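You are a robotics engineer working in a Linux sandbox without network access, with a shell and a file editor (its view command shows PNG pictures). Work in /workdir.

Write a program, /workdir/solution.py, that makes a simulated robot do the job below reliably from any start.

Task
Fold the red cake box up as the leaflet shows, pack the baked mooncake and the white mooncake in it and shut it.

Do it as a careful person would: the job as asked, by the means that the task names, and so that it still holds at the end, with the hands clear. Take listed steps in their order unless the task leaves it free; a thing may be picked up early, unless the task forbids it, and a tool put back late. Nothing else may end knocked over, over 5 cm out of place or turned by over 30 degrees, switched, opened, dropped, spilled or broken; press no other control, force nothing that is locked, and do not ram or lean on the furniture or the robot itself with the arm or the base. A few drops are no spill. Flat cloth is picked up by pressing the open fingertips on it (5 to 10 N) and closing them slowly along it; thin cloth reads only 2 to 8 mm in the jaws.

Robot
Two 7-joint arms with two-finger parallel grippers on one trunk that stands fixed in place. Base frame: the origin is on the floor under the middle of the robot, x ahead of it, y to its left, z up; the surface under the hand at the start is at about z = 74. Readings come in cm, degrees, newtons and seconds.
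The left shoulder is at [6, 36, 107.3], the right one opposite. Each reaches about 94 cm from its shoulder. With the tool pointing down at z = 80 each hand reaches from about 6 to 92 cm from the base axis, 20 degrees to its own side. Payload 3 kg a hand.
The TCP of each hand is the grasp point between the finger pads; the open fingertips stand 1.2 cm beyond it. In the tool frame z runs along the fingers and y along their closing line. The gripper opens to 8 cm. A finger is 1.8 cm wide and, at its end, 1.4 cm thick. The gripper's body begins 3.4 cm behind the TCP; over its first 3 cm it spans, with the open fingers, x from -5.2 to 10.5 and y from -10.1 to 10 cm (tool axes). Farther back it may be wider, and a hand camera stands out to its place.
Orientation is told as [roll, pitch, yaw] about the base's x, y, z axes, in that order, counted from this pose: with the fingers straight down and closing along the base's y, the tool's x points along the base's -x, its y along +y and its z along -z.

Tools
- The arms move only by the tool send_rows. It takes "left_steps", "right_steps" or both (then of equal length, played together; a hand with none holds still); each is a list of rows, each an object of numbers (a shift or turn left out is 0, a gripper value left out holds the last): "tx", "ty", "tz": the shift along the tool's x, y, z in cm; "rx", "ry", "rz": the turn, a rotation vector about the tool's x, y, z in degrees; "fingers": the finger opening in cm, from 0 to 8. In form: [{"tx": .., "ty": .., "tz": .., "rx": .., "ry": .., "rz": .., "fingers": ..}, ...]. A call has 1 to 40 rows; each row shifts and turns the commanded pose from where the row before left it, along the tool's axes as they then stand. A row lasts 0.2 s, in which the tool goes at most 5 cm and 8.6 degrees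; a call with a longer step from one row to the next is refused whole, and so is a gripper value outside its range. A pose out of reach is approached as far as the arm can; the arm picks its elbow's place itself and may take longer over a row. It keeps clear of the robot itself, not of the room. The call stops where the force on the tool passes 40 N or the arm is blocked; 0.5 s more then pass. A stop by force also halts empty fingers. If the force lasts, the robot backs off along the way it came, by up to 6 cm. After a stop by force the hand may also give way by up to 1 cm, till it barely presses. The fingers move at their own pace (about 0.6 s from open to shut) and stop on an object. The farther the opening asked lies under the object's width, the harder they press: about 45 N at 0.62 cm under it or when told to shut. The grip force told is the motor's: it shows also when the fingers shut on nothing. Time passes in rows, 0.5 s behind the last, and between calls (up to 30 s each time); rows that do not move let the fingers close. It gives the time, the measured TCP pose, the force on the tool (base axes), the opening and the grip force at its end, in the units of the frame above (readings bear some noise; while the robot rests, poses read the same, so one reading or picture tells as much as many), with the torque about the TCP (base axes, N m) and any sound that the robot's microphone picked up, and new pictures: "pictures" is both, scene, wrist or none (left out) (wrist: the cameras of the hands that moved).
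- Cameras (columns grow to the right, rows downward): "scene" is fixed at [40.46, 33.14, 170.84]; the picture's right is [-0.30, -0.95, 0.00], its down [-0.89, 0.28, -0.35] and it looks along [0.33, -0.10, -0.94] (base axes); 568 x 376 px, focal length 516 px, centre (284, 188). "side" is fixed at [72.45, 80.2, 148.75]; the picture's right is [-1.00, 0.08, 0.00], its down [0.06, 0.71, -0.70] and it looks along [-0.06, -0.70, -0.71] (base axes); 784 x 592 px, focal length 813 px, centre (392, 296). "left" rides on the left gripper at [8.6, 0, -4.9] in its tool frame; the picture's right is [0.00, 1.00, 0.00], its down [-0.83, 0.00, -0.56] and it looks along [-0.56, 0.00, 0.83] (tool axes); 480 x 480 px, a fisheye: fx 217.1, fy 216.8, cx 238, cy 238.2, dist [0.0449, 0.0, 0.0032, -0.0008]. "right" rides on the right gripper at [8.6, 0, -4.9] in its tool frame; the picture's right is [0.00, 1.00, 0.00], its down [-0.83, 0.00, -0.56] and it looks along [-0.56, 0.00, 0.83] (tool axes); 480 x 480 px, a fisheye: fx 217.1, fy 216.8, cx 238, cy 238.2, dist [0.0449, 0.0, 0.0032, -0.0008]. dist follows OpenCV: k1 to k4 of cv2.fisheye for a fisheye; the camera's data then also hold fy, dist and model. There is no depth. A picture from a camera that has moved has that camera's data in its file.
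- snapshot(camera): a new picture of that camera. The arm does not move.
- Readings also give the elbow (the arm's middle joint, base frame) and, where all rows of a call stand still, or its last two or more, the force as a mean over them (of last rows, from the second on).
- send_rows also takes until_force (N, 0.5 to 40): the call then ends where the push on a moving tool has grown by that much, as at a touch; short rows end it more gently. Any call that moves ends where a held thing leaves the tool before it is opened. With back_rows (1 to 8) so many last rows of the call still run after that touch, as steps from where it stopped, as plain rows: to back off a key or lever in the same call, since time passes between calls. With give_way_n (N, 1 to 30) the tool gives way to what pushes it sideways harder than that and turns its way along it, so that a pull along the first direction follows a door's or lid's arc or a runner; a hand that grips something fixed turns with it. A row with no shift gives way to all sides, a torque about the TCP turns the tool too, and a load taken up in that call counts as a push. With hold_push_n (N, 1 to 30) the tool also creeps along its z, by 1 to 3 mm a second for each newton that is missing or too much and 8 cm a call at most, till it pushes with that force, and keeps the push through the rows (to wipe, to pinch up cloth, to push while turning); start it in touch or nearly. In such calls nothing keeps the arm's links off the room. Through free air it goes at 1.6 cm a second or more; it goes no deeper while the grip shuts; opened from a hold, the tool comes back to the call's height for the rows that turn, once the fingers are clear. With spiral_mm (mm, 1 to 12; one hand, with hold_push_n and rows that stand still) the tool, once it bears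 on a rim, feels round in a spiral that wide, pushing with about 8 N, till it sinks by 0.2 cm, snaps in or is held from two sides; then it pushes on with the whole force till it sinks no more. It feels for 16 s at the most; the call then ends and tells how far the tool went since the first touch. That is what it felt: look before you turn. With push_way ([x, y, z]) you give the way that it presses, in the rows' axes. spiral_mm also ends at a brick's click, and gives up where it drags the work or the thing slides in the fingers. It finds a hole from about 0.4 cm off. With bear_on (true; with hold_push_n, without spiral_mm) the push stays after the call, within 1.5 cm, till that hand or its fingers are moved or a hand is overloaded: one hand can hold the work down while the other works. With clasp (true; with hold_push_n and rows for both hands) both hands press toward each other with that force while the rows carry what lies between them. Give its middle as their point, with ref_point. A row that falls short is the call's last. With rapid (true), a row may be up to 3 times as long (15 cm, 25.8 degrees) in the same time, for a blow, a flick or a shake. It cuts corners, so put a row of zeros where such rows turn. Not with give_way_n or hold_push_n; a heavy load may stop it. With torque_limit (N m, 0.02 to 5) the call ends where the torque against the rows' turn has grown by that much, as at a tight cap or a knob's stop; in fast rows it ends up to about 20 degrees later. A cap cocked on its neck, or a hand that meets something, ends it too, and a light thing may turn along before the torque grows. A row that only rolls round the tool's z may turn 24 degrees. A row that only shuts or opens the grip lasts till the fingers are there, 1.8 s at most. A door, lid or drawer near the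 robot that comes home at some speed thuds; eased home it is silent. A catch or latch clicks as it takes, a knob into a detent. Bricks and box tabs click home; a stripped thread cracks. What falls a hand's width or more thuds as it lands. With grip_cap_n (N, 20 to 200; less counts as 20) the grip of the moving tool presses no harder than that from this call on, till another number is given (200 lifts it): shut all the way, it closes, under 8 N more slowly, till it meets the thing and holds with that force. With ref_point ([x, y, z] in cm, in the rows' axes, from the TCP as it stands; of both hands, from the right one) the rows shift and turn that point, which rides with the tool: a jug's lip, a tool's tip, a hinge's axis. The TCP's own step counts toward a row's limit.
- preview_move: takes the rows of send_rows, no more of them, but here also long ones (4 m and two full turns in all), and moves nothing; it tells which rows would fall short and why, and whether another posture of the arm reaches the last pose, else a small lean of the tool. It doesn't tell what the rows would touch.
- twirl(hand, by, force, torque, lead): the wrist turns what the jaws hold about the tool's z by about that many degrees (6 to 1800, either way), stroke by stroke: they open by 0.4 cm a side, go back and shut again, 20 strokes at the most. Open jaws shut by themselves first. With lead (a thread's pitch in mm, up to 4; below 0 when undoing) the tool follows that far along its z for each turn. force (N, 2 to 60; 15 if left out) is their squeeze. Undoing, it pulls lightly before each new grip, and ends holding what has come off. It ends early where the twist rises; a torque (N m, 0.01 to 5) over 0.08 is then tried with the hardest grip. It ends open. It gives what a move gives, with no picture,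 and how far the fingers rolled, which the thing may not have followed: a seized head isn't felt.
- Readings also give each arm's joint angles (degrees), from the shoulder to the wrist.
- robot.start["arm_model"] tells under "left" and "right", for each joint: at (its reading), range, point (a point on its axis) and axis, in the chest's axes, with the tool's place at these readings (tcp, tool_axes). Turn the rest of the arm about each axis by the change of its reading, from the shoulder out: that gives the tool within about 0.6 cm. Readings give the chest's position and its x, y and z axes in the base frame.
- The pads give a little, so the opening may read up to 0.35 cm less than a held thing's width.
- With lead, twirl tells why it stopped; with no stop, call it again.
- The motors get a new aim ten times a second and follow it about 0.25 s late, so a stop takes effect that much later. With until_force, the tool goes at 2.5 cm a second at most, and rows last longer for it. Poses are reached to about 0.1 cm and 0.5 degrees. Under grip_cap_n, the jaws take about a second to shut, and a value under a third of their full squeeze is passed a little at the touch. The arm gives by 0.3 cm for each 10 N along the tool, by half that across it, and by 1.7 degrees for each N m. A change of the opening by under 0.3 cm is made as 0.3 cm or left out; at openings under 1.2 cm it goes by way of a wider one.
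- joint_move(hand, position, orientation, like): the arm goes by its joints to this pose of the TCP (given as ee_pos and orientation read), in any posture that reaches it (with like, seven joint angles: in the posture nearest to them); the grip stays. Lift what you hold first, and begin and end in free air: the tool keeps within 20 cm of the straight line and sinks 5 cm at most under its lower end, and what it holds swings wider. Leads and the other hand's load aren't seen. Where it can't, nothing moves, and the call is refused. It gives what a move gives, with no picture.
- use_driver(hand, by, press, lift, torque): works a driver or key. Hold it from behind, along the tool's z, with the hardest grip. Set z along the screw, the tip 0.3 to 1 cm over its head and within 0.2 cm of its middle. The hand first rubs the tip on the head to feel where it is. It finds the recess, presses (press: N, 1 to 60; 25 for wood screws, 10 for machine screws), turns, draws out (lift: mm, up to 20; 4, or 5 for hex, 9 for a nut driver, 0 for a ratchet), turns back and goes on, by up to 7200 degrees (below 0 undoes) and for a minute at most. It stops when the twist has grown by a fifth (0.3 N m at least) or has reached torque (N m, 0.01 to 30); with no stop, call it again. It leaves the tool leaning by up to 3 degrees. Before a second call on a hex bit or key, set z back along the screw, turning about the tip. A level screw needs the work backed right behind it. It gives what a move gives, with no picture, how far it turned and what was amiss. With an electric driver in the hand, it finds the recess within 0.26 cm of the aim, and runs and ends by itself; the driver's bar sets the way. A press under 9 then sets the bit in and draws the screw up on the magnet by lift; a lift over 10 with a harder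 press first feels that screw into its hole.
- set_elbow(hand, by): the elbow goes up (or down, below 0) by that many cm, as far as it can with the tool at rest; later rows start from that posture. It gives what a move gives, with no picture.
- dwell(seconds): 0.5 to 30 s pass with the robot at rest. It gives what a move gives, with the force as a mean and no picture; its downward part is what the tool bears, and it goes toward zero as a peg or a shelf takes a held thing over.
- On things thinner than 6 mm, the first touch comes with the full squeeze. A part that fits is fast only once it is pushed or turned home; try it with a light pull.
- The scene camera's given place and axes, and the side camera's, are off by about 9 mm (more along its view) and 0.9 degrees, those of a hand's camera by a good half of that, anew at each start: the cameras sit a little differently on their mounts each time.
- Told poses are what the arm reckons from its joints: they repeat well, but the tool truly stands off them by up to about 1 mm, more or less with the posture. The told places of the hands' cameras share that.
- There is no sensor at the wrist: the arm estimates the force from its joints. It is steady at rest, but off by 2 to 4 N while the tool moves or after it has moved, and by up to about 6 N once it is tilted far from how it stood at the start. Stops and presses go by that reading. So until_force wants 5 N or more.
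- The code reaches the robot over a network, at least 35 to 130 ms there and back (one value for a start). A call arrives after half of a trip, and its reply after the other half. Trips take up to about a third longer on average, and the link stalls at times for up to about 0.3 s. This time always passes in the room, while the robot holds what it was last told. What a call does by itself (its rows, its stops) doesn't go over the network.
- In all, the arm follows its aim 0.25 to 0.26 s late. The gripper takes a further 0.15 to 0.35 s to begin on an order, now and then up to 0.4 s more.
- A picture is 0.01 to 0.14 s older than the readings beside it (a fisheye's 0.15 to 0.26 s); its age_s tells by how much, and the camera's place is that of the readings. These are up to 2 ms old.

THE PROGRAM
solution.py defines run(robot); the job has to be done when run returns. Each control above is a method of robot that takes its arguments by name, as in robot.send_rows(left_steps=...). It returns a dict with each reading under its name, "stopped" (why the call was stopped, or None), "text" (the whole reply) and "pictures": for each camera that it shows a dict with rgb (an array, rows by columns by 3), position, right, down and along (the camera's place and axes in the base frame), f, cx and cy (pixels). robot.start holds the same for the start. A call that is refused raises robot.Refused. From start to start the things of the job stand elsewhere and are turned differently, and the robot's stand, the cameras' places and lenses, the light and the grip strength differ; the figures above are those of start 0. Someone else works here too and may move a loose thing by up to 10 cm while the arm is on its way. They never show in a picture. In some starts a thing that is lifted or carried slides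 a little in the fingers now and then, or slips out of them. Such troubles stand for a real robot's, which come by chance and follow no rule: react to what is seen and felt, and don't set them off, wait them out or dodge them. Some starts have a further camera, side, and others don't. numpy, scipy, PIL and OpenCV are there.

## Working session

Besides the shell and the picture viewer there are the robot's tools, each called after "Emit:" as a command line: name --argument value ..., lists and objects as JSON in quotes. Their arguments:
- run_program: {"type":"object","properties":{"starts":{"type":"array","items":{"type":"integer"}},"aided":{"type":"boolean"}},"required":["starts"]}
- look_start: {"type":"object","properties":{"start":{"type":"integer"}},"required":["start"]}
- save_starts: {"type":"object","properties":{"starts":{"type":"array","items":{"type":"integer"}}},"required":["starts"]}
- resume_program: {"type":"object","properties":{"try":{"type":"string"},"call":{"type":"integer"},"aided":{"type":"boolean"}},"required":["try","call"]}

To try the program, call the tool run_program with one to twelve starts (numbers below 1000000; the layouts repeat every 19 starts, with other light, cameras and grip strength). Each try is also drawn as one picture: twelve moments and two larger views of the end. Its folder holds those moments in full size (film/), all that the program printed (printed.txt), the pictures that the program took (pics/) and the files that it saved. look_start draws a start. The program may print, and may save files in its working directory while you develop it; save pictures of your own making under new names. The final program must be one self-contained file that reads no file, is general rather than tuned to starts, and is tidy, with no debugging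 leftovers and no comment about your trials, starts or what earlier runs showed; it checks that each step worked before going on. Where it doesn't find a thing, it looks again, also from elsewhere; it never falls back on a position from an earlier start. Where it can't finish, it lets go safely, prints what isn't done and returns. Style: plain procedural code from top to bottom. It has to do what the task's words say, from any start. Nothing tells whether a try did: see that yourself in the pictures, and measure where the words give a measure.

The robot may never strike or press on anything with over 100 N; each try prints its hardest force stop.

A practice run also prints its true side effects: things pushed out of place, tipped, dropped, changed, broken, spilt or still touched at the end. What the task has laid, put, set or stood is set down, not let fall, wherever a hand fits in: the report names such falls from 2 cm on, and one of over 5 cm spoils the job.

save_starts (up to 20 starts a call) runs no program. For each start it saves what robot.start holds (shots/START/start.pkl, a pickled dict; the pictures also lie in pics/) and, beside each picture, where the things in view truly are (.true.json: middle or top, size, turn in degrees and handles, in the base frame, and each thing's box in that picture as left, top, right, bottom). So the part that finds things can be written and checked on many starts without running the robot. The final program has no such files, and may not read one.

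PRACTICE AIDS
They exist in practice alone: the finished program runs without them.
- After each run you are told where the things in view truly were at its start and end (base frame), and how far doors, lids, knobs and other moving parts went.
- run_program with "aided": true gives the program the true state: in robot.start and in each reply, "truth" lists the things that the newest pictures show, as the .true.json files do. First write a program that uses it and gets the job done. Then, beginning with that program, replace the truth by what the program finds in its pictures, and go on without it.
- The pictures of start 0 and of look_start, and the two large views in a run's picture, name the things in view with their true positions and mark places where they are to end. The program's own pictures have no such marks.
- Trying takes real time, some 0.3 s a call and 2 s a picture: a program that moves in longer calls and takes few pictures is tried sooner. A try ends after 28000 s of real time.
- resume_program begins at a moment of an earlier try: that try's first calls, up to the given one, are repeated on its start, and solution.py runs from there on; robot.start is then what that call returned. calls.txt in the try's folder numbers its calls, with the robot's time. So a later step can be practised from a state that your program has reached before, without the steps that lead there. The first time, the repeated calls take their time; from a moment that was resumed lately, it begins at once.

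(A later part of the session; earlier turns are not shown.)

View /workdir/w/v.png

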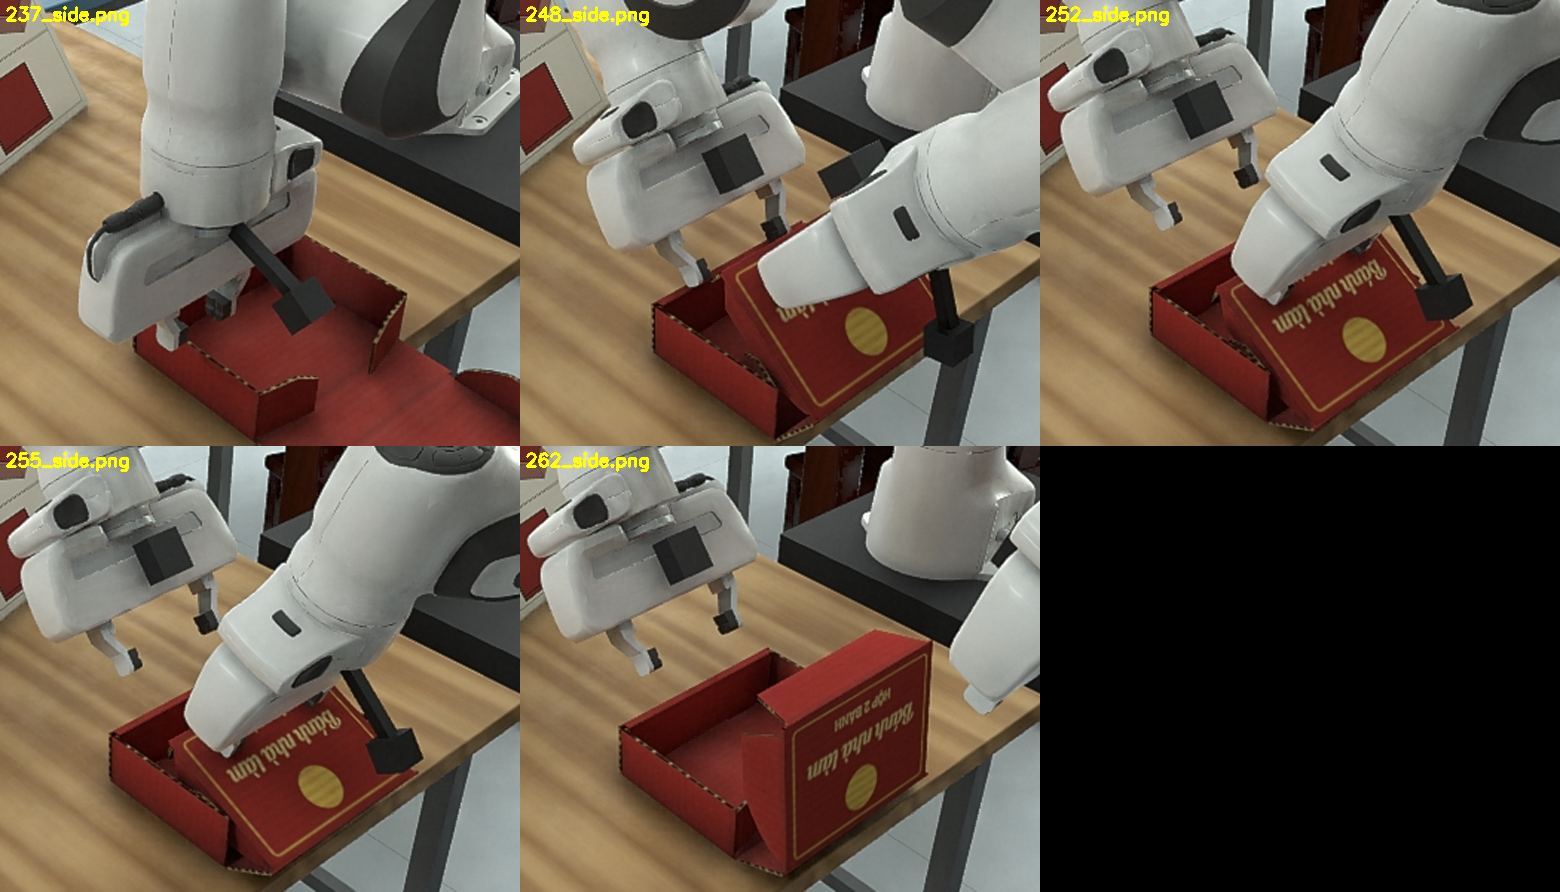

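```bash
cd /workdir; ls w runs; cat w/lib1.py
```

```text
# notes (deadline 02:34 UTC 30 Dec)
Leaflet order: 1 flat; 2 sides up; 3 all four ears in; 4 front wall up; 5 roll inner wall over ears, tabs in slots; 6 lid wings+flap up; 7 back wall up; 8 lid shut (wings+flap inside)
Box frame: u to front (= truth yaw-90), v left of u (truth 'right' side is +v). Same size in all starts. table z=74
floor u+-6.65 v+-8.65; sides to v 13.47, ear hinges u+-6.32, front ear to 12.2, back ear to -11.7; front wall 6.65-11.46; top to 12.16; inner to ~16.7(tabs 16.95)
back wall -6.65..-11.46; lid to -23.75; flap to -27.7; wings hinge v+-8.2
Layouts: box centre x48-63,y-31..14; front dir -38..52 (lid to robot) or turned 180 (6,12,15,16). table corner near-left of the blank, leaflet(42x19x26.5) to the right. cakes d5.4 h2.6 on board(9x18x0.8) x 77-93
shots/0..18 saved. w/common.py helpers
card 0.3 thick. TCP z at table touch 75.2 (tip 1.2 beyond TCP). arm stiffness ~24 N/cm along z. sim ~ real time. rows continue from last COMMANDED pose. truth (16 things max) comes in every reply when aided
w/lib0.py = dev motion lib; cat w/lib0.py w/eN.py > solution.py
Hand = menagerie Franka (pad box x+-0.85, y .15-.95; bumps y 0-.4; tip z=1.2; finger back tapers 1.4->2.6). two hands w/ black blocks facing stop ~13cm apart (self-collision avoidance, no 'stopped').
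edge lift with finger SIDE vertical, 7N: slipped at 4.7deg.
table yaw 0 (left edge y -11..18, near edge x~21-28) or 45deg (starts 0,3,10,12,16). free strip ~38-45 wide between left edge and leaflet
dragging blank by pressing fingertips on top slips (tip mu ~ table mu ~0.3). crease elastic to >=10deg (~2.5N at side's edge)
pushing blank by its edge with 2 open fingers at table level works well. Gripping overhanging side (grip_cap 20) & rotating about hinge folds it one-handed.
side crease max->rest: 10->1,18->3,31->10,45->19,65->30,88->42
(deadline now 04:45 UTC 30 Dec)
110->53, 135->69 (hard stop ~135), pressed 18N:142->77, 28N:145->82, 32N:147->84 (ears bend back -11). no time creep, repeating doesn't add.
two-handed side overfold works (w/e5.py): hold floor 15N at far side lean 15, pusher lean 20, hands' long axis along u
runs:
002_start0
003_start0
004_start0
005_start14
006_start14
007_start14
008_start13
009_start13
010_start11
010_start4
011_start11
012_start13
013_start13
014_start13
015_start13
016_start13
017_start13
018_start13
019_start13
020_start13
021_start13
022_start13
023_start13
024_start13
025_start13
026_start13
027_start13
028_start13

w:
all.png
blank.png
common.py
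dev.py
e1.py
e2.py
e3.py
e4.py
e5.py
e6.py
e7.py
f1.py
f10.py
f11.py
f2.py
f3.py
f4.py
f5.py
f6.py
f7.py
f8.py
f9.py
kin.py
leaf.png
lib0.py
lib1.py
mk.sh
mont.py
ops.py
t1.py
v.png
import numpy as np
import cv2
from scipy.optimize import least_squares
from scipy.spatial.transform import Rotation as Rot

Z = np.array([0.0, 0.0, 1.0])
DOWN = np.diag([-1.0, 1.0, -1.0])
HANDS = ('left', 'right')
SIGN = {'left': 1, 'right': -1}
OTHER = {'left': 'right', 'right': 'left'}
TIP, FINGER_HALF, FINGER_THICK, FINGER_TAPER = 1.2, 0.87, 1.4, 0.26
STIFFNESS = 33.0
CARD = 0.3
FLOOR_U, FLOOR_V, WALL, EAR_U = 6.65, 8.65, 4.82, 6.32
LID_U, FLAP_U, WING_V, WING_U, SKIRT = -11.46, -23.75, 8.2, -19.0, 3.95
S = {}


class Trouble(Exception):
    pass


def unit(v):
    v = np.asarray(v, float)
    return v / np.linalg.norm(v)


def sin(deg):
    return np.sin(np.radians(deg))


def cos(deg):
    return np.cos(np.radians(deg))


def rot(axis, deg):
    return Rot.from_rotvec(unit(axis) * np.radians(deg)).as_matrix()


def measured(hand):
    r = S['reply']
    turn = Rot.from_euler('xyz', r[hand + '_orientation'], degrees=True).as_matrix()
    return np.array(r[hand + '_ee_pos'], float), turn @ DOWN


def force(hand):
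    return np.array(S['reply'][hand + '_wrist_force'], float)


def stance(camera, toward=None, lean=0.0):
    """Tool axes of a hand that points down, its camera to one side and its top leaning toward another."""
    x = unit(np.asarray(camera, float) * [1, 1, 0])
    upright = np.column_stack([x, np.cross(-Z, x), -Z])
    return upright if toward is None else rot(np.cross(Z, toward), lean) @ upright


def tip_corners(R, width):
    return np.array([[x * FINGER_HALF, y * (width / 2 + t), TIP]
                     for x in (-1, 1) for y in (-1, 1) for t in (0, FINGER_THICK)]) @ R.T


def rows_for(hand, way, step, turn):
    p, R = S['aim'][hand]
    rows = []
    for point in way:
        q, Q = np.asarray(point[0], float), point[1]
        spin = Rot.from_matrix(R.T @ Q).as_rotvec()
        n = max(1, int(np.ceil(max(np.linalg.norm(q - p) / step, np.degrees(np.linalg.norm(spin)) / turn) - 1e-6)))
        shift = (q - p) / n
        for _ in range(n):
            row = dict(zip(('tx', 'ty', 'tz', 'rx', 'ry', 'rz'), map(float, (*R.T @ shift, *np.degrees(spin / n)))))
            if len(point) > 2:
                row['fingers'] = float(point[2])
            p, R = p + shift, R @ Rot.from_rotvec(spin / n).as_matrix()
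            rows.append((row, p, R))
    return rows


def move(ways, step=4.5, turn=8.3, **options):
    """Runs each hand through its poses (position, axes[, opening]). Gives True if no stop ended it early."""
    rows = {h: rows_for(h, way, step, turn) for h, way in ways.items()}
    count = max(map(len, rows.values()))
    for r in rows.values():
        r += [({'tx': 0.0}, *r[-1][1:])] * (count - len(r))
    for i in range(0, count, 40):
        steps = {h + '_steps': [x[0] for x in r[i:i + 40]] for h, r in rows.items()}
        S['reply'] = reply = S['robot'].send_rows(**steps, **options)
        note(reply)
        whole = not reply['stopped']
        for h, r in rows.items():
            S['aim'][h] = p, R = r[i:i + 40][-1][1:]
            q, Q = measured(h)
            load = np.linalg.norm(force(h))
            astray = np.linalg.norm(q - p) > 0.4 + load / 16 or Rot.from_matrix(R.T @ Q).magnitude() > np.radians(2 + load / 6)
            if reply['stopped'] or astray:
                print('  !', h, reply['stopped'], q - p, np.degrees(Rot.from_matrix(R.T @ Q).as_rotvec()), extra(reply))
                S['aim'][h] = q, Q
                whole = False
        if not whole:
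            return False
    return True


def go(hand, way, **options):
    return move({hand: way}, **options)


def wrist_angle(hand, p, R):
    """The camera's bearing, counted within the wrist's range, and the tool's lean as a rotation vector."""
    k = np.cross(-Z, R[:, 2])
    size = np.linalg.norm(k)
    lean = k / size * np.arctan2(size, -R[2, 2]) if size > 1e-9 else np.zeros(3)
    x = Rot.from_rotvec(-lean).apply(R[:, 0])
    reach = p[:2] - [6, 36 * SIGN[hand]]
    middle = np.degrees(np.arctan2(reach[1], reach[0])) + 180 - 45 * SIGN[hand]
    return (np.degrees(np.arctan2(x[1], x[0])) - middle + 180) % 360 - 180 + middle, lean


def route(hand, q, Q, width, clear=10.0):
    """Up to a height over the table, across with the wrist turning the way that it can, and down to the pose."""
    p, R = S['aim'][hand]
    low = S['table'] + clear
    a, b = np.array([p[0], p[1], max(p[2], low)]), np.array([q[0], q[1], max(q[2], low)])
    (first, lean0), (last, lean1) = wrist_angle(hand, a, R), wrist_angle(hand, b, Q)
    n = int(abs(last - first) / 41) + 1
    way = [(a, R)] if a[2] > p[2] else []
    for t in np.arange(1, n + 1) / n:
        bearing = first + (last - first) * t
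        lean = Rot.from_rotvec(lean0 + (lean1 - lean0) * t).as_matrix()
        way.append((a + (b - a) * t, lean @ stance([cos(bearing), sin(bearing), 0]), width))
    return way + ([(q, Q, width)] if b[2] > q[2] else [])


def travel(hand, q, Q, width, clear=10.0):
    if not go(hand, route(hand, q, Q, width, clear)):
        if S['reply']['stopped'] or np.linalg.norm(S['aim'][hand][0] - q) > 1.5 or not go(hand, [(q, Q)]):
            raise Trouble('the %s hand could not get to its place' % hand)


def at(a, b, z=0.0):
    centre, u, v = S['box']
    return centre + a * u + b * v + z * Z


def shifted(hand, shift):
    p, R = S['aim'][hand]
    return p + shift, R


def over(point, R, width):
    """The TCP's place at which the lowest edge of the fingertips is at the point."""
    corners = tip_corners(R, width)
    low = corners[corners[:, 2] < corners[:, 2].min() + 0.02]
    return point - low.mean(0)


def hold(hand, point, R, width, newtons, clear=10.0):
    p = over(point + CARD * Z, R, width)
    travel(hand, p + 0.8 * Z, R, width, clear)
    go(hand, [(p - newtons / STIFFNESS * Z, R)], step=0.4)
    missing = newtons - force(hand)[2]
    if missing > 3:
        go(hand, [shifted(hand, -min(missing, 15) / STIFFNESS * Z)])


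def pusher(hinge, out, length, angle, lean, grab=1.6):
    """The pose at which both fingers bear on the outside of a panel that stands at that angle."""
    R = stance(out, out, lean)
    radial, normal = out * cos(angle) + Z * sin(angle), out * sin(angle) - Z * cos(angle)
    edge = hinge + length * radial + grab * (R[:, 2] if angle < 90 - lean else -radial)
    edge += (CARD / 2 + 2 * FINGER_HALF * (max(0, -sin(angle + lean)) if angle > 90 else 0)) * normal
    return edge - TIP * R[:, 2] + FINGER_HALF * R[:, 0], R
```

```bash
cd /workdir; cat w/kin.py w/ops.py w/dev.py w/mk.sh
```

```text
def chain(hand, joints):
    """Points and axes of the arm's joints, and the tool's pose, at these joint angles (base frame)."""
    model, chest = S['arms'][hand], S['chest']
    R, t, points, axes = np.eye(3), chest, [], []
    for point, axis, turn in zip(model['point'], model['axis'], np.asarray(joints) - model['at']):
        points.append(R @ point + t)
        axes.append(R @ axis)
        R = R @ rot(axis, turn)
        t = points[-1] - R @ point
    return np.array(points), np.array(axes), R @ model['tcp'] + t, R @ np.transpose(model['tool_axes'])


def swivel(hand, points):
    """How far the elbow is swung outward about the line from the shoulder to the wrist, in degrees."""
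    line = unit(points[5] - points[0])
    outward = unit(np.cross(Z, line)) * SIGN[hand]
    elbow = points[3] - points[0]
    return np.degrees(np.arctan2(elbow @ outward, elbow @ np.cross(line, outward) * SIGN[hand]))


def posture(hand, p, R, swing):
    """Joint angles that bring the tool to the pose with the elbow swung outward by that much, and the miss."""
    limits = np.array(S['arms'][hand]['range']) + [4, -4]

    def errors(joints):
        points, _, q, Q = chain(hand, joints)
        return np.r_[q - p, 20 * Rot.from_matrix(Q @ R.T).as_rotvec(), 0.01 * (swivel(hand, points) - swing), 0.001 * joints[[0, 2]]]

    seed = np.array([0, 10, 0, 120, 0, 50, -45.0])
    fit = least_squares(errors, seed, bounds=limits.T, max_nfev=60)
    return fit.x, np.linalg.norm(fit.fun[:6])


def best_posture(hand, p, R):
    lean = -R[:, 2] @ unit(np.cross(Z, p - S['chest'] - [6, 36 * SIGN[hand], 0])) * SIGN[hand]
    return posture(hand, p, R, max(np.degrees(np.arcsin(lean)), 0) + 8)


def settle(hand, p, R):
    joints, miss = best_posture(hand, p, R)
    turn = Rot.from_matrix(R @ DOWN.T).as_euler('xyz', degrees=True)
    S['reply'] = S['robot'].joint_move(hand=hand, position=list(map(float, p)), orientation=list(map(float, turn)), like=list(map(float, joints)))
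    note(S['reply']); print('   jm', joints, '%.2f' % miss, extra(S['reply']), S['reply']['clock'])
    S['aim'][hand] = p, R


def ear_peg(end, side, angle, R):
    """Where the shut fingers stand to hold an ear at that angle."""
    c, u, v = S['box']
    along, normal = end * u * cos(angle) - side * v * sin(angle), end * u * sin(angle) + side * v * cos(angle)
    height = np.interp(angle, [20, 100], [1.7, 3.0])
    radius = np.interp(angle, [10, 60, 90, 150], [5.5, 4.2, 3.8, 3.3])
    gap = CARD / 2 + FINGER_HALF * abs(normal @ v) + np.interp(angle, [20, 90], [1.4, 1.9]) * abs(normal @ u)
    tip = at(end * EAR_U, side * (FLOOR_V + 0.15 * height), height) + radius * along + gap * normal
    return tip - TIP * R[:, 2], R


def reachable_camera(hand, p, choices):
    """Of these ways for the camera to face, the one nearest to the middle of the wrist's range."""
    reach = p[:2] - [6, 36 * SIGN[hand]]
    middle = np.degrees(np.arctan2(reach[1], reach[0])) + 180 - 45 * SIGN[hand]
    return max(choices, key=lambda d: d @ [cos(middle), sin(middle), 0])


def grip_wall(hand, hinge, angle, camera=None, lean=0.0, reach=2.0, press=15):
    """Takes a panel that stands on this hand's side of the box from above, and bears down on it."""
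    c, u, v = S['box']
    out = SIGN[hand] * v
    camera = reachable_camera(hand, hinge, (u, -u)) if camera is None else camera
    R = rot(np.cross(Z, out), 90 - angle) @ stance(camera, camera, lean)
    radial = out * cos(angle) + Z * sin(angle)
    p = hinge + reach * radial - TIP * R[:, 2]
    travel(hand, p + 4 * radial, R, 3.6, 8.5)
    go(hand, [(p, R)], step=1.5)
    go(hand, [(p, R, 0.0)] * 5, grip_cap_n=40)
    go(hand, [(p - press / STIFFNESS * radial, R)], step=0.3)


def let_go(hand, width=3.6):
    p, R = measured(hand)
    go(hand, [(p, R)] + [(p, R, width)] * 4 + [(p - 4.5 * R[:, 2], R)], step=1.5)


def fold_ears():
    for worker in HANDS:
        c, u, v = true_box(); side = SIGN[worker]; holder = OTHER[worker]
        grip_wall(holder, at(0, -side * FLOOR_V, 0.15), 77); st('hold')
        R = stance(side * v, side * v, 15)
        for end in (1, -1):
            travel(worker, ear_peg(end, side, -28, R)[0], R, 0, 8.5)
            go(worker, [ear_peg(end, side, a, R) for a in np.linspace(-28, 30, 7)[1:]]); st('30')
            go(worker, [ear_peg(end, side, a, R) for a in np.linspace(30, 90, 7)[1:]]); st('90')
            go(worker, [ear_peg(end, side, a, R) for a in np.linspace(90, 160, 8)[1:]]); st('160')
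            go(worker, [ear_peg(end, side, a, R) for a in np.linspace(160, 70, 8)[1:]])
            go(worker, [shifted(worker, 4 * Z)]); st('rest')
        let_go(holder); st('free')


def slide_box(hand, centre, turn):
    """Slides the box that the hand grips to a new middle while turning it by that many degrees."""
    c, u, v = S['box']
    p, R = S['aim'][hand]
    n = int(max(abs(turn) / 6, np.linalg.norm(centre - c) / 2)) + 1
    way = [(c + (centre - c) * t + rot(Z, turn * t) @ (p - c), rot(Z, turn * t) @ R) for t in np.arange(1, n + 1) / n]
    done = go(hand, way)
    S['box'] = centre, rot(Z, turn) @ u, rot(Z, turn) @ v
    return done


def roller(a, z, tilt, width, across, camera):
    """The pose at which the inner edge of the rear fingertip is at (a, z), the jaws closing along the box."""
    c, u, v = S['box']
    R = stance(camera, u, tilt)
    return at(a, across, z) + width / 2 * (u * cos(tilt) - Z * sin(tilt)) - TIP * R[:, 2], R, width

np.set_printoptions(precision=2, suppress=True, linewidth=200)
def note(r):
    t = r.get('truth')
    if t:
        for x in (t['things'] if isinstance(t, dict) and 'things' in t else t): S.setdefault('T', {})[x['name']] = x
def extra(r):
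    return ' / '.join(l for l in r['text'].split('\n') if not l.startswith(('left_', 'right_', 'chest', 'clock', 'stops so', 'left joints', 'right joints')))
def angles():
    return {n[13:]: t['now'] for n, t in S['T'].items() if 'now' in t and abs(t['now']) > 0.5}
def true_box():
    b = S['T']['red cake box']; a = b['yaw'] - 90
    u = np.array([cos(a), sin(a), 0]); v = np.array([-u[1], u[0], 0])
    v = v * S.get('flip', 1)
    S['box'] = np.array([b['centre'][0], b['centre'][1], 74.0]), u, v
    return S['box']
def begin(robot):
    S.update(robot=robot, reply=robot.start, table=74.0)
    S['aim'] = {h: measured(h) for h in HANDS}
    note(robot.start)
    S['arms'] = robot.start.get('arm_model') or ARM13; S['chest'] = np.array(robot.start['chest position'])
    if 'red cake box' not in S.get('T', {}): note(robot.snapshot(camera='side'))
    true_box()
def st(tag=''):
    S.setdefault('last', {}); c, u, v = S['box']; r = S['reply']; o = '%s t%.0f' % (tag, r['clock'])
    for h in HANDS:
        p = measured(h)[0] - c; F = force(h)
        if p[2] < 24: o += ' |%s %.2f %.2f %.2f F %.0f %.0f %.0f w%.1f g%.0f' % (h[0], p @ u, p @ v, p[2], F @ u, F @ v, F[2], r[h + '_grip_width'], r[h + '_gripper_force'])
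    b = S['T']['red cake box']; d = b['centre'] - c
    print(o, '|box %.1f %.1f %.1f y%.0f t%.0f' % (d @ u, d @ v, d[2], b['yaw'], b['tilt']), ' '.join('%s=%.0f' % (''.join(w[0] for w in k.split()), a) for k, a in sorted(angles().items()) if abs(S.setdefault('last', {}).get(k, 0) - a) > 0.7), extra(r))
    S['last'].update({k: a for k, a in angles().items() if abs(S['last'].get(k, 0) - a) > 0.7})
def snap(cam='side'):
    r = S['robot'].snapshot(camera=cam); note(r); return r
ARM13 = {'left': {'at': [38.82, -0.58, 10.87, 122.21, 0.22, 58.25, 49.7], 'range': [[-164.0, 164.0], [-99.0, 99.0], [-164.0, 164.0], [6.0, 174.0], [-164.0, 164.0], [-33.0, 179.0], [-209.0, 119.0]], 'point': [[6.0, 36.0, 0.0], [6.0, 36.0, 0.0], [5.75, 36.2, 31.6], [11.09, 29.91, 31.68], [35.06, 1.7, 18.56], [35.06, 1.7, 18.56], [40.77, -5.03, 7.88]], 'axis': [[0.0, 0.0, -1.0], [0.6269, 0.7791, 0.0], [0.0079, -0.0063, -1.0], [0.7625, 0.6469, 0.0019], [-0.5516, 0.6486, 0.5245], [0.7612, 0.6485, -0.0014], [-0.0002, 0.0025, 1.0]], 'slides': [False, False, False, False, False, False, False], 'tcp': [40.77, -5.05, -2.12], 'tool_axes': [[-1.0, -0.0022, -0.0002], [-0.0022, 1.0, -0.0025], [0.0002, -0.0025, -1.0]]}, 'right': {'at': [-3.66, -41.28, 4.37, 163.82, 3.48, 57.51, -2.35], 'range': [[-164.0, 164.0], [-99.0, 99.0], [-164.0, 164.0], [6.0, 174.0], [-164.0, 164.0], [-33.0, 179.0], [-209.0, 119.0]], 'point': [[6.0, -36.0, 0.0], [6.0, -36.0, 0.0], [-14.8, -34.67, 23.75], [-8.59, -34.44, 29.17], [28.19, -35.37, 15.43], [28.19, -35.37, 15.43], [36.96, -35.7, 4.72]], 'axis': [[0.0, 0.0, 1.0], [0.0639, 0.998, 0.0], [-0.6584, 0.0421, 0.7515], [0.0065, 0.9987, -0.0503], [0.842, -0.0326, -0.5385], [0.0393, 0.9992, 0.0009], [-0.0016, 0.001, -1.0]], 'slides': [False, False, False, False, False, False, False], 'tcp':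 [36.95, -35.69, -5.28], 'tool_axes': [[-1.0, -0.0018, 0.0016], [-0.0018, 1.0, 0.001], [-0.0016, 0.001, -1.0]]}}
def arms():
    r = S['reply']
    for h in HANDS:
        j = np.array(r[h + '_joint angles']); pts, ax, p, R = chain(h, j)
        print('    ', h, np.round(j).astype(int), 'elbow', np.round(pts[3]).astype(int), 'wrist', np.round(pts[5]).astype(int), 'swivel %.0f' % swivel(h, pts))
cd /workdir; cat w/lib1.py w/kin.py w/ops.py w/dev.py w/$1.py > solution.py
```

```bash
cd /workdir; for f in f1 f2 f3 f4 f6 f9 f10 f11; do echo "#### $f"; cat w/$f.py; done
```

```text
#### f1

def run(robot):
    begin(robot); c, u, v = S['box']
    edge = np.array([50, -11.0, 74]); n = np.array([0, 1.0, 0])
    move({h: [(np.array([*S['aim'][h][0][:2], 108]), S['aim'][h][1])] for h in HANDS})
    travel('left', np.array([45, 20, 104.]), stance(v), 3)
    travel('right', at(0, -3, 34), stance(-v), 8)
    hold('right', at(-2, 0), stance(-v, v, 25), 8, 8); st('hold')
    p, R = S['aim']['right']
    turn = rot(Z, -4)
    need = 3.0 - (p - c + (turn @ v) * 13.47 + c - edge) @ n
    go('right', [(p + need * n, turn @ R)], step=0.8); st('drag %.1f' % need)
    go('right', [shifted('right', 2 * Z)])
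    c, u, v = true_box()
    hold('right', at(-14.7, -10.3), stance(-v, -v, 15), 8, 20); st('holdB')
    H = at(-3.5, -FLOOR_V, 0.15)
    arc = lambda a: pusher(H, v, 22.12, a, 35, 1.8)
    p, R = arc(-2)
    travel('left', p + 2.5 * v, R, 3)
    go('left', [arc(-2)], step=0.6); st('under')
    for a0, a1 in [(-2, 20), (20, 45), (45, 64)]:
        go('left', [arc(a) for a in np.linspace(a0, a1, 9)[1:]]); st('R %d' % a1)
    snap()
    go('left', [arc(a) for a in np.linspace(64, 0, 20)[1:]]); st('back')
    go('right', [shifted('right', 3.5 * Z - v)], step=0.4); st('released')
    c, u, v = true_box()
    hold('right', at(0, -5.5), stance(-v, -v, 8), 8, 15); st('hold floor')
    H = at(0, FLOOR_V, 0.15)
    arc = lambda a: pusher(H, v, WALL, a, np.interp(a, [20, 80], [35, 20]))
    p, R = S['aim']['left']
    go('left', [(p + v, R, 6), (arc(0)[0] + v, R, 6)], step=1)
    for a0, a1 in [(0, 45), (45, 90), (90, 135), (135, 165)]:
        go('left', [arc(a) for a in np.linspace(a0, a1, 9)[1:]]); st('A %d' % a1)
    H = at(0, -FLOOR_V, 0.15)
    arc = lambda a: pusher(H, -v, WALL, a, np.interp(a, [20, 80], [18, 20]), np.interp(a, [20, 45], [0.9, 1.6]))
    p, R = arc(22)
    travel('right', p - 1.5 * v, R, 6, 7); st('at B')
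    for a0, a1 in [(20, 45), (45, 90), (90, 135), (135, 165)]:
        go('right', [arc(a) for a in np.linspace(a0, a1, 9)[1:]]); st('B %d' % a1)
    snap()
    move({h: [pusher(at(0, SIGN[h] * FLOOR_V, 0.15), SIGN[h] * v, WALL, a, 20) for a in np.linspace(160, 65, 14)] for h in HANDS}); st('open')
    move({h: [shifted(h, 10 * Z)] for h in HANDS}); st('up')
    snap()
#### f2

def run(robot):
    begin(robot)
    fold_ears()
    move({h: [shifted(h, 6 * Z)] for h in HANDS}); st('up')
    snap()
#### f3

def run(robot):
    begin(robot); c, u, v = S['box']; print(c, u)
    go('left', [shifted('left', np.array([0, 16., 4]))])
    grip_wall('right', at(-3.8, -FLOOR_V, 0.15), 88, -u, 20, press=0); st('grip')
    turn = 90 - np.degrees(np.arctan2(u[1], u[0]))
    slide_box('right', np.array([50, -19.0, 74]), turn); st('slid')
    go('right', [shifted('right', -0.4 * Z)], step=0.3); st('pressed')
    snap()
    c, u, v = true_box()
    P = lambda *a: roller(*a, 3.0, v)
    p, R, w = P(19.5, -2.7, 40, 3)
    travel('left', p, R, w)
    go('left', [P(17.0, -2.7, 40, 3)], step=0.8); st('under')
    for k in [(16.5, 0, 40, 3), (15.2, 2.6, 40, 3), (13.3, 4.7, 40, 3), (10.1, 6.3, 40, 3), (7.3, 6.3, 40, 3), (4.5, 6.0, 40, 3)]:
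        go('left', [P(*k)], step=0.7); st(str(k))
    snap()
    for k in [(3.6, 5.2, 38, 4.05), (3.4, 4.5, 32, 4.0)]:
        go('left', [P(*k)], step=0.3); st(str(k))
    snap()
    let_go('right'); go('right', [shifted('right', 6 * Z - 8 * u)]); st('free')
    for k in [(3.5, 3.7, 24, 3.6), (4.0, 2.8, 15, 2.9), (4.8, 2.2, 7, 2.0), (5.5, 2.0, 0, 1.3)]:
        go('left', [P(*k)], step=0.3, turn=3); st(str(k))
    snap()
    go('left', [P(5.65, 2.0, 0, 1.3)[:2] + (0,)] * 6, grip_cap_n=40); st('pinch')
    let_go('left'); st('let go')
    go('left', [shifted('left', 6 * Z + 6 * u)])
    snap()
#### f4

def run(robot):
    begin(robot); c, u, v = true_box(); st('start')
    S['aim']['right'] = measured('right')
    P = lambda *a: roller(*a, 3.0, v)
    for k in [(3.2, 3.0, 15, 3.7), (3.4, 2.0, 7, 3.45), (3.9, 1.3, 0, 2.9), (4.3, 1.1, 0, 2.5), (4.7, 1.1, 0, 2.1), (5.1, 1.1, 0, 1.7), (5.5, 1.1, 0, 1.3)]:
        go('left', [P(*k)] * 3, step=0.3, turn=3, grip_cap_n=200); st(str(k))
    go('left', [P(5.7, 1.1, 0, 1.1)[:2] + (0,)] * 6); st('pinch')
    snap()
    for k in [(5.7, 1.2, 6, 1.1), (5.7, 1.3, 12, 1.1), (5.7, 1.1, 0, 1.1)]:
        go('left', [P(*k)[:2]] * 3, step=0.3, turn=2); st(str(k))
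    let_go('left'); st('let go')
    go('left', [shifted('left', 6 * Z + 6 * u)])
    snap()
#### f6

def run(robot):
    begin(robot); c, u, v = true_box(); st('start')
    R = stance(v)
    travel('left', at(5.6, 0, 7.5), R, 0)
    go('left', [(at(5.6, 0, 5.9), R)], step=0.4); st('press'); print({k: x for k, x in S['reply'].items() if k not in ('text', 'truth', 'pictures') and not k.startswith(('left', 'right', 'chest'))})
    go('left', [shifted('left', 6 * Z), shifted('left', 10 * Z + 20 * u)])
    c, u, v = true_box()
    grip_wall('right', at(-2, -FLOOR_V, 0.15), 90, -u, 0, press=0); st('grip')
    slide_box('right', np.array([59, -11 - WING_V, 74]), -np.degrees(np.arctan2(u[1], u[0]))); st('slid')
    let_go('right'); c, u, v = true_box()
    hold('right', at(-18, -4.5), stance(-v, -v, 8), 6, 15); st('hold lid')
    H = at(WING_U, WING_V, 0.15)
    arc = lambda a: pusher(H, v, SKIRT, a, np.interp(a, [20, 80], [35, 20]), np.interp(a, [60, 120], [1.6, 1.2]))
    p, R = arc(-2)
    travel('left', p + 2 * v, R, 2.5)
    go('left', [arc(-2)], step=0.6); st('under')
    for a0, a1 in [(0, 45), (45, 90), (90, 135), (135, 150), (150, 165), (165, 175)]:
        go('left', [arc(a) for a in np.linspace(a0, a1, 7)[1:]]); st('A %d' % a1)
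    H = at(WING_U, -WING_V, 0.15)
    arc = lambda a: pusher(H, -v, SKIRT, a, np.interp(a, [20, 80], [18, 20]), np.interp(a, [20, 45], [0.8, 1.2]))
    p, R = arc(22)
    travel('right', p - 1.5 * v, R, 2.5, 7); st('at B')
    for a0, a1 in [(20, 45), (45, 90), (90, 135), (135, 165)]:
        go('right', [arc(a) for a in np.linspace(a0, a1, 7)[1:]]); st('B %d' % a1)
    snap()
    move({h: [pusher(at(WING_U, SIGN[h] * WING_V, 0.15), SIGN[h] * v, SKIRT, a, 20, 1.2) for a in np.linspace(160, 75, 12)] for h in HANDS}); st('open')
    move({h: [shifted(h, 10 * Z + SIGN[h] * 4 * v)] for h in HANDS}); st('up')
    snap()
#### f9

def run(robot):
    begin(robot); c, u, v = true_box()
    H = at(WING_U, WING_V, 0.15)
    go('left', [pusher(H, v, SKIRT, a, 20) for a in np.linspace(110, 40, 8)])
    move({h: [shifted(h, 10 * Z + SIGN[h] * 4 * v)] for h in HANDS}); st('up')
    go('left', [shifted('left', np.array([4, 25, 6.]))])
    c, u, v = true_box()
    grip_wall('right', at(0, -FLOOR_V, 0.15), 90, -u, 0, press=0); st('grip')
    slide_box('right', np.array([50, -16., 74]), 45)
    slide_box('right', np.array([42, -16., 74]), 45); st('slid')
    slide_box('right', np.array([37, -16., 74]), 45)
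    slide_box('right', np.array([37, -19.2, 74]), 45); st('slid')
    let_go('right'); c, u, v = true_box(); n = -v
    hold('right', at(-18, 4.5), stance(-n, -n, 15), 5, 15); st('hold lid'); arms()
    H = at(WING_U, -WING_V, 0.15)
    arc = lambda a: pusher(H, n, SKIRT, a, np.interp(a, [20, 80], [35, 20]), np.interp(a, [60, 120], [1.6, 1.2]))
    p, R = arc(10)
    travel('left', p + 2 * n, R, 2.5)
    for a0, a1 in [(10, 90), (90, 135), (135, 150), (150, 165), (165, 175)]:
        if not go('left', [arc(a) for a in np.linspace(a0, a1, 7)[1:]]): st(); arms(); return
        st('A %d' % a1)
    arms()
    H = at(WING_U, WING_V, 0.15)
    arc = lambda a: pusher(H, -n, SKIRT, a, np.interp(a, [20, 80], [18, 20]), np.interp(a, [20, 45], [0.8, 1.2]))
    p, R = arc(35)
    travel('right', p - 1.5 * n, R, 2.5, 7); st('at B')
    for a0, a1 in [(35, 90), (90, 135), (135, 165)]:
        if not go('right', [arc(a) for a in np.linspace(a0, a1, 7)[1:]]): st(); arms(); return
        st('B %d' % a1)
    snap(); arms()
    move({h: [pusher(at(WING_U, -SIGN[h] * WING_V, 0.15), SIGN[h] * n, SKIRT, a, 20, 1.2) for a in np.linspace(160, 75, 12)] for h in HANDS}); st('open')
    move({h: [shifted(h, 10 * Z + SIGN[h] * 4 * n)] for h in HANDS}); st('up')
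    snap()
#### f10

def fold(hand, hinge, out, a0, a1, lean0=35, grab0=1.6, tag=''):
    arc = lambda a: pusher(hinge, out, SKIRT, a, np.interp(a, [20, 80], [lean0, 20]), np.interp(a, [20, 60, 120], [grab0, 1.4, 1.2]))
    ok = go(hand, [arc(a) for a in np.linspace(a0, a1, int(abs(a1 - a0) / 8) + 2)[1:]]); st('%s %d' % (tag, a1))
    if not ok: arms()
    return arc

def run(robot):
    begin(robot); c, u, v = true_box(); n = -v
    go('right', [shifted('right', 1.5 * Z)]); go('right', [shifted('right', 6 * Z - 10 * n)])
    fold('left', at(WING_U, -WING_V, 0.15), n, 165, 80)
    hold('left', at(-18, -4.8), stance(n, n, 8), 5, 15, 7.5); st('hold lid')
    H = at(WING_U, WING_V, 0.15)
    p, R = pusher(H, -n, SKIRT, 35, 18, 0.9)
    travel('right', p - 1.5 * n, R, 2.5, 7); st('at B')
    for a0, a1 in [(35, 90), (90, 135), (135, 175), (175, 80)]: fold('right', H, -n, a0, a1, 18, 0.8, 'B')
    move({h: [shifted(h, 8 * Z)] for h in HANDS}); st('up')
    go('left', [shifted('left', np.array([0, 22, 4.]))])
    c, u, v = true_box()
    grip_wall('right', at(0, -FLOOR_V, 0.15), 90, u, 0, press=0); st('grip')
    slide_box('right', np.array([44, -30., 74]), 30)
    slide_box('right', np.array([52, -35.7, 74]), 60); st('slid')
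    let_go('right'); c, u, v = true_box()
    hold('right', at(-12.5, 0), stance(u, u, 15), 7, 15); st('hold lid'); arms()
    H = at(FLAP_U, 0, 0.15)
    p, R = pusher(H, -u, SKIRT, -2, 35, 1.6)
    travel('left', p - 2 * u, R, 5); go('left', [(p, R)], step=0.6); st('under')
    for a0, a1 in [(0, 45), (45, 90), (90, 135), (135, 155), (155, 175)]: fold('left', H, -u, a0, a1, tag='F')
    snap()
    fold('left', H, -u, 170, 80, tag='F')
    move({h: [shifted(h, 8 * Z + SIGN[h] * -3 * u)] for h in HANDS}); st('up')
    snap()
#### f11

def lid_pose(b, l, lean, grab):
    c, u, v = S['box']
    return pusher(at(-FLOOR_U - WALL * cos(b), 0, 0.15 + WALL * sin(b)), -u, LID_U - FLAP_U, b + l, lean, grab)

def run(robot):
    begin(robot); c, u, v = true_box()
    hold('right', at(-13.8, 0), stance(u, u, 20), 7, 25); st('hold lid')
    H = at(FLAP_U, 0, 0.15)
    arc = lambda a: pusher(H, -u, SKIRT, a, np.interp(a, [15, 45, 90, 150], [35, 12, 15, 45]), np.interp(a, [0, 20, 75, 100, 135, 170], [1.7, 0.8, 1.5, 1.3, 1.0, 0.3]))
    p, R = arc(-2)
    travel('left', p - 2 * u, R, 5); go('left', [(p, R)], step=0.6); st('under')
    for a0, a1 in [(0, 20), (20, 45), (45, 70), (70, 90), (90, 135), (135, 155), (155, 178), (170, 80)]:
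        ok = go('left', [arc(a) for a in np.linspace(a0, a1, int(abs(a1 - a0) / 8) + 2)[1:]]); st('F %d' % a1)
        if not ok or S['T']['red cake box lid']['now'] > 6: return
    move({h: [shifted(h, 8 * Z + SIGN[h] * -3 * u)] for h in HANDS}); st('up')
    go('left', [shifted('left', np.array([0, 22, 4.]))])
    c, u, v = true_box()
    grip_wall('right', at(0, FLOOR_V, 0.15), 90, -u, 0, press=0); st('grip')
    slide_box('right', np.array([49, -19., 74]), 0); st('slid')
    let_go('right'); c, u, v = true_box(); snap()
    hold('right', at(6.3, 0, 4.8), stance(u, u, 40), 8, 18, 10); st('hold wall')
    p, R = lid_pose(-1, 0, 45, 1.6)
    travel('left', p - 2 * u, R, 8); go('left', [(p, R)], step=0.6); st('under')
    way = lambda t: lid_pose(np.interp(t, [0, 110, 160, 180], [0, 88, 85, 90]), t - np.interp(t, [0, 110, 160, 180], [0, 88, 85, 90]), np.interp(t, [140, 160], [45, 20]), np.interp(t, [45, 75], [1.6, 3.5]))
    for a0, a1 in [(0, 30), (30, 60), (60, 90), (90, 110), (110, 135)]:
        ok = go('left', [way(a) for a in np.linspace(a0, a1, 9)[1:]]); st('L %d' % a1)
        if not ok: return
    snap()
    go('right', [shifted('right', 1.5 * Z + u), shifted('right', 3 * Z + 6 * u)]); st('holder off')
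    for a0, a1 in [(135, 150), (150, 160), (160, 165), (165, 170), (170, 175), (175, 181)]:
        ok = go('left', [way(a) for a in np.linspace(a0, a1, 5)[1:]]); st('L %d' % a1)
        if a1 in (160, 170): snap()
        if not ok: return
    go('left', [shifted('left', -0.3 * Z)]); st('press')
    go('left', [shifted('left', 8 * Z - 6 * u)], step=1); st('off')
    go('left', [shifted('left', 8 * Z - 12 * u)]); st('off')
    snap()
```

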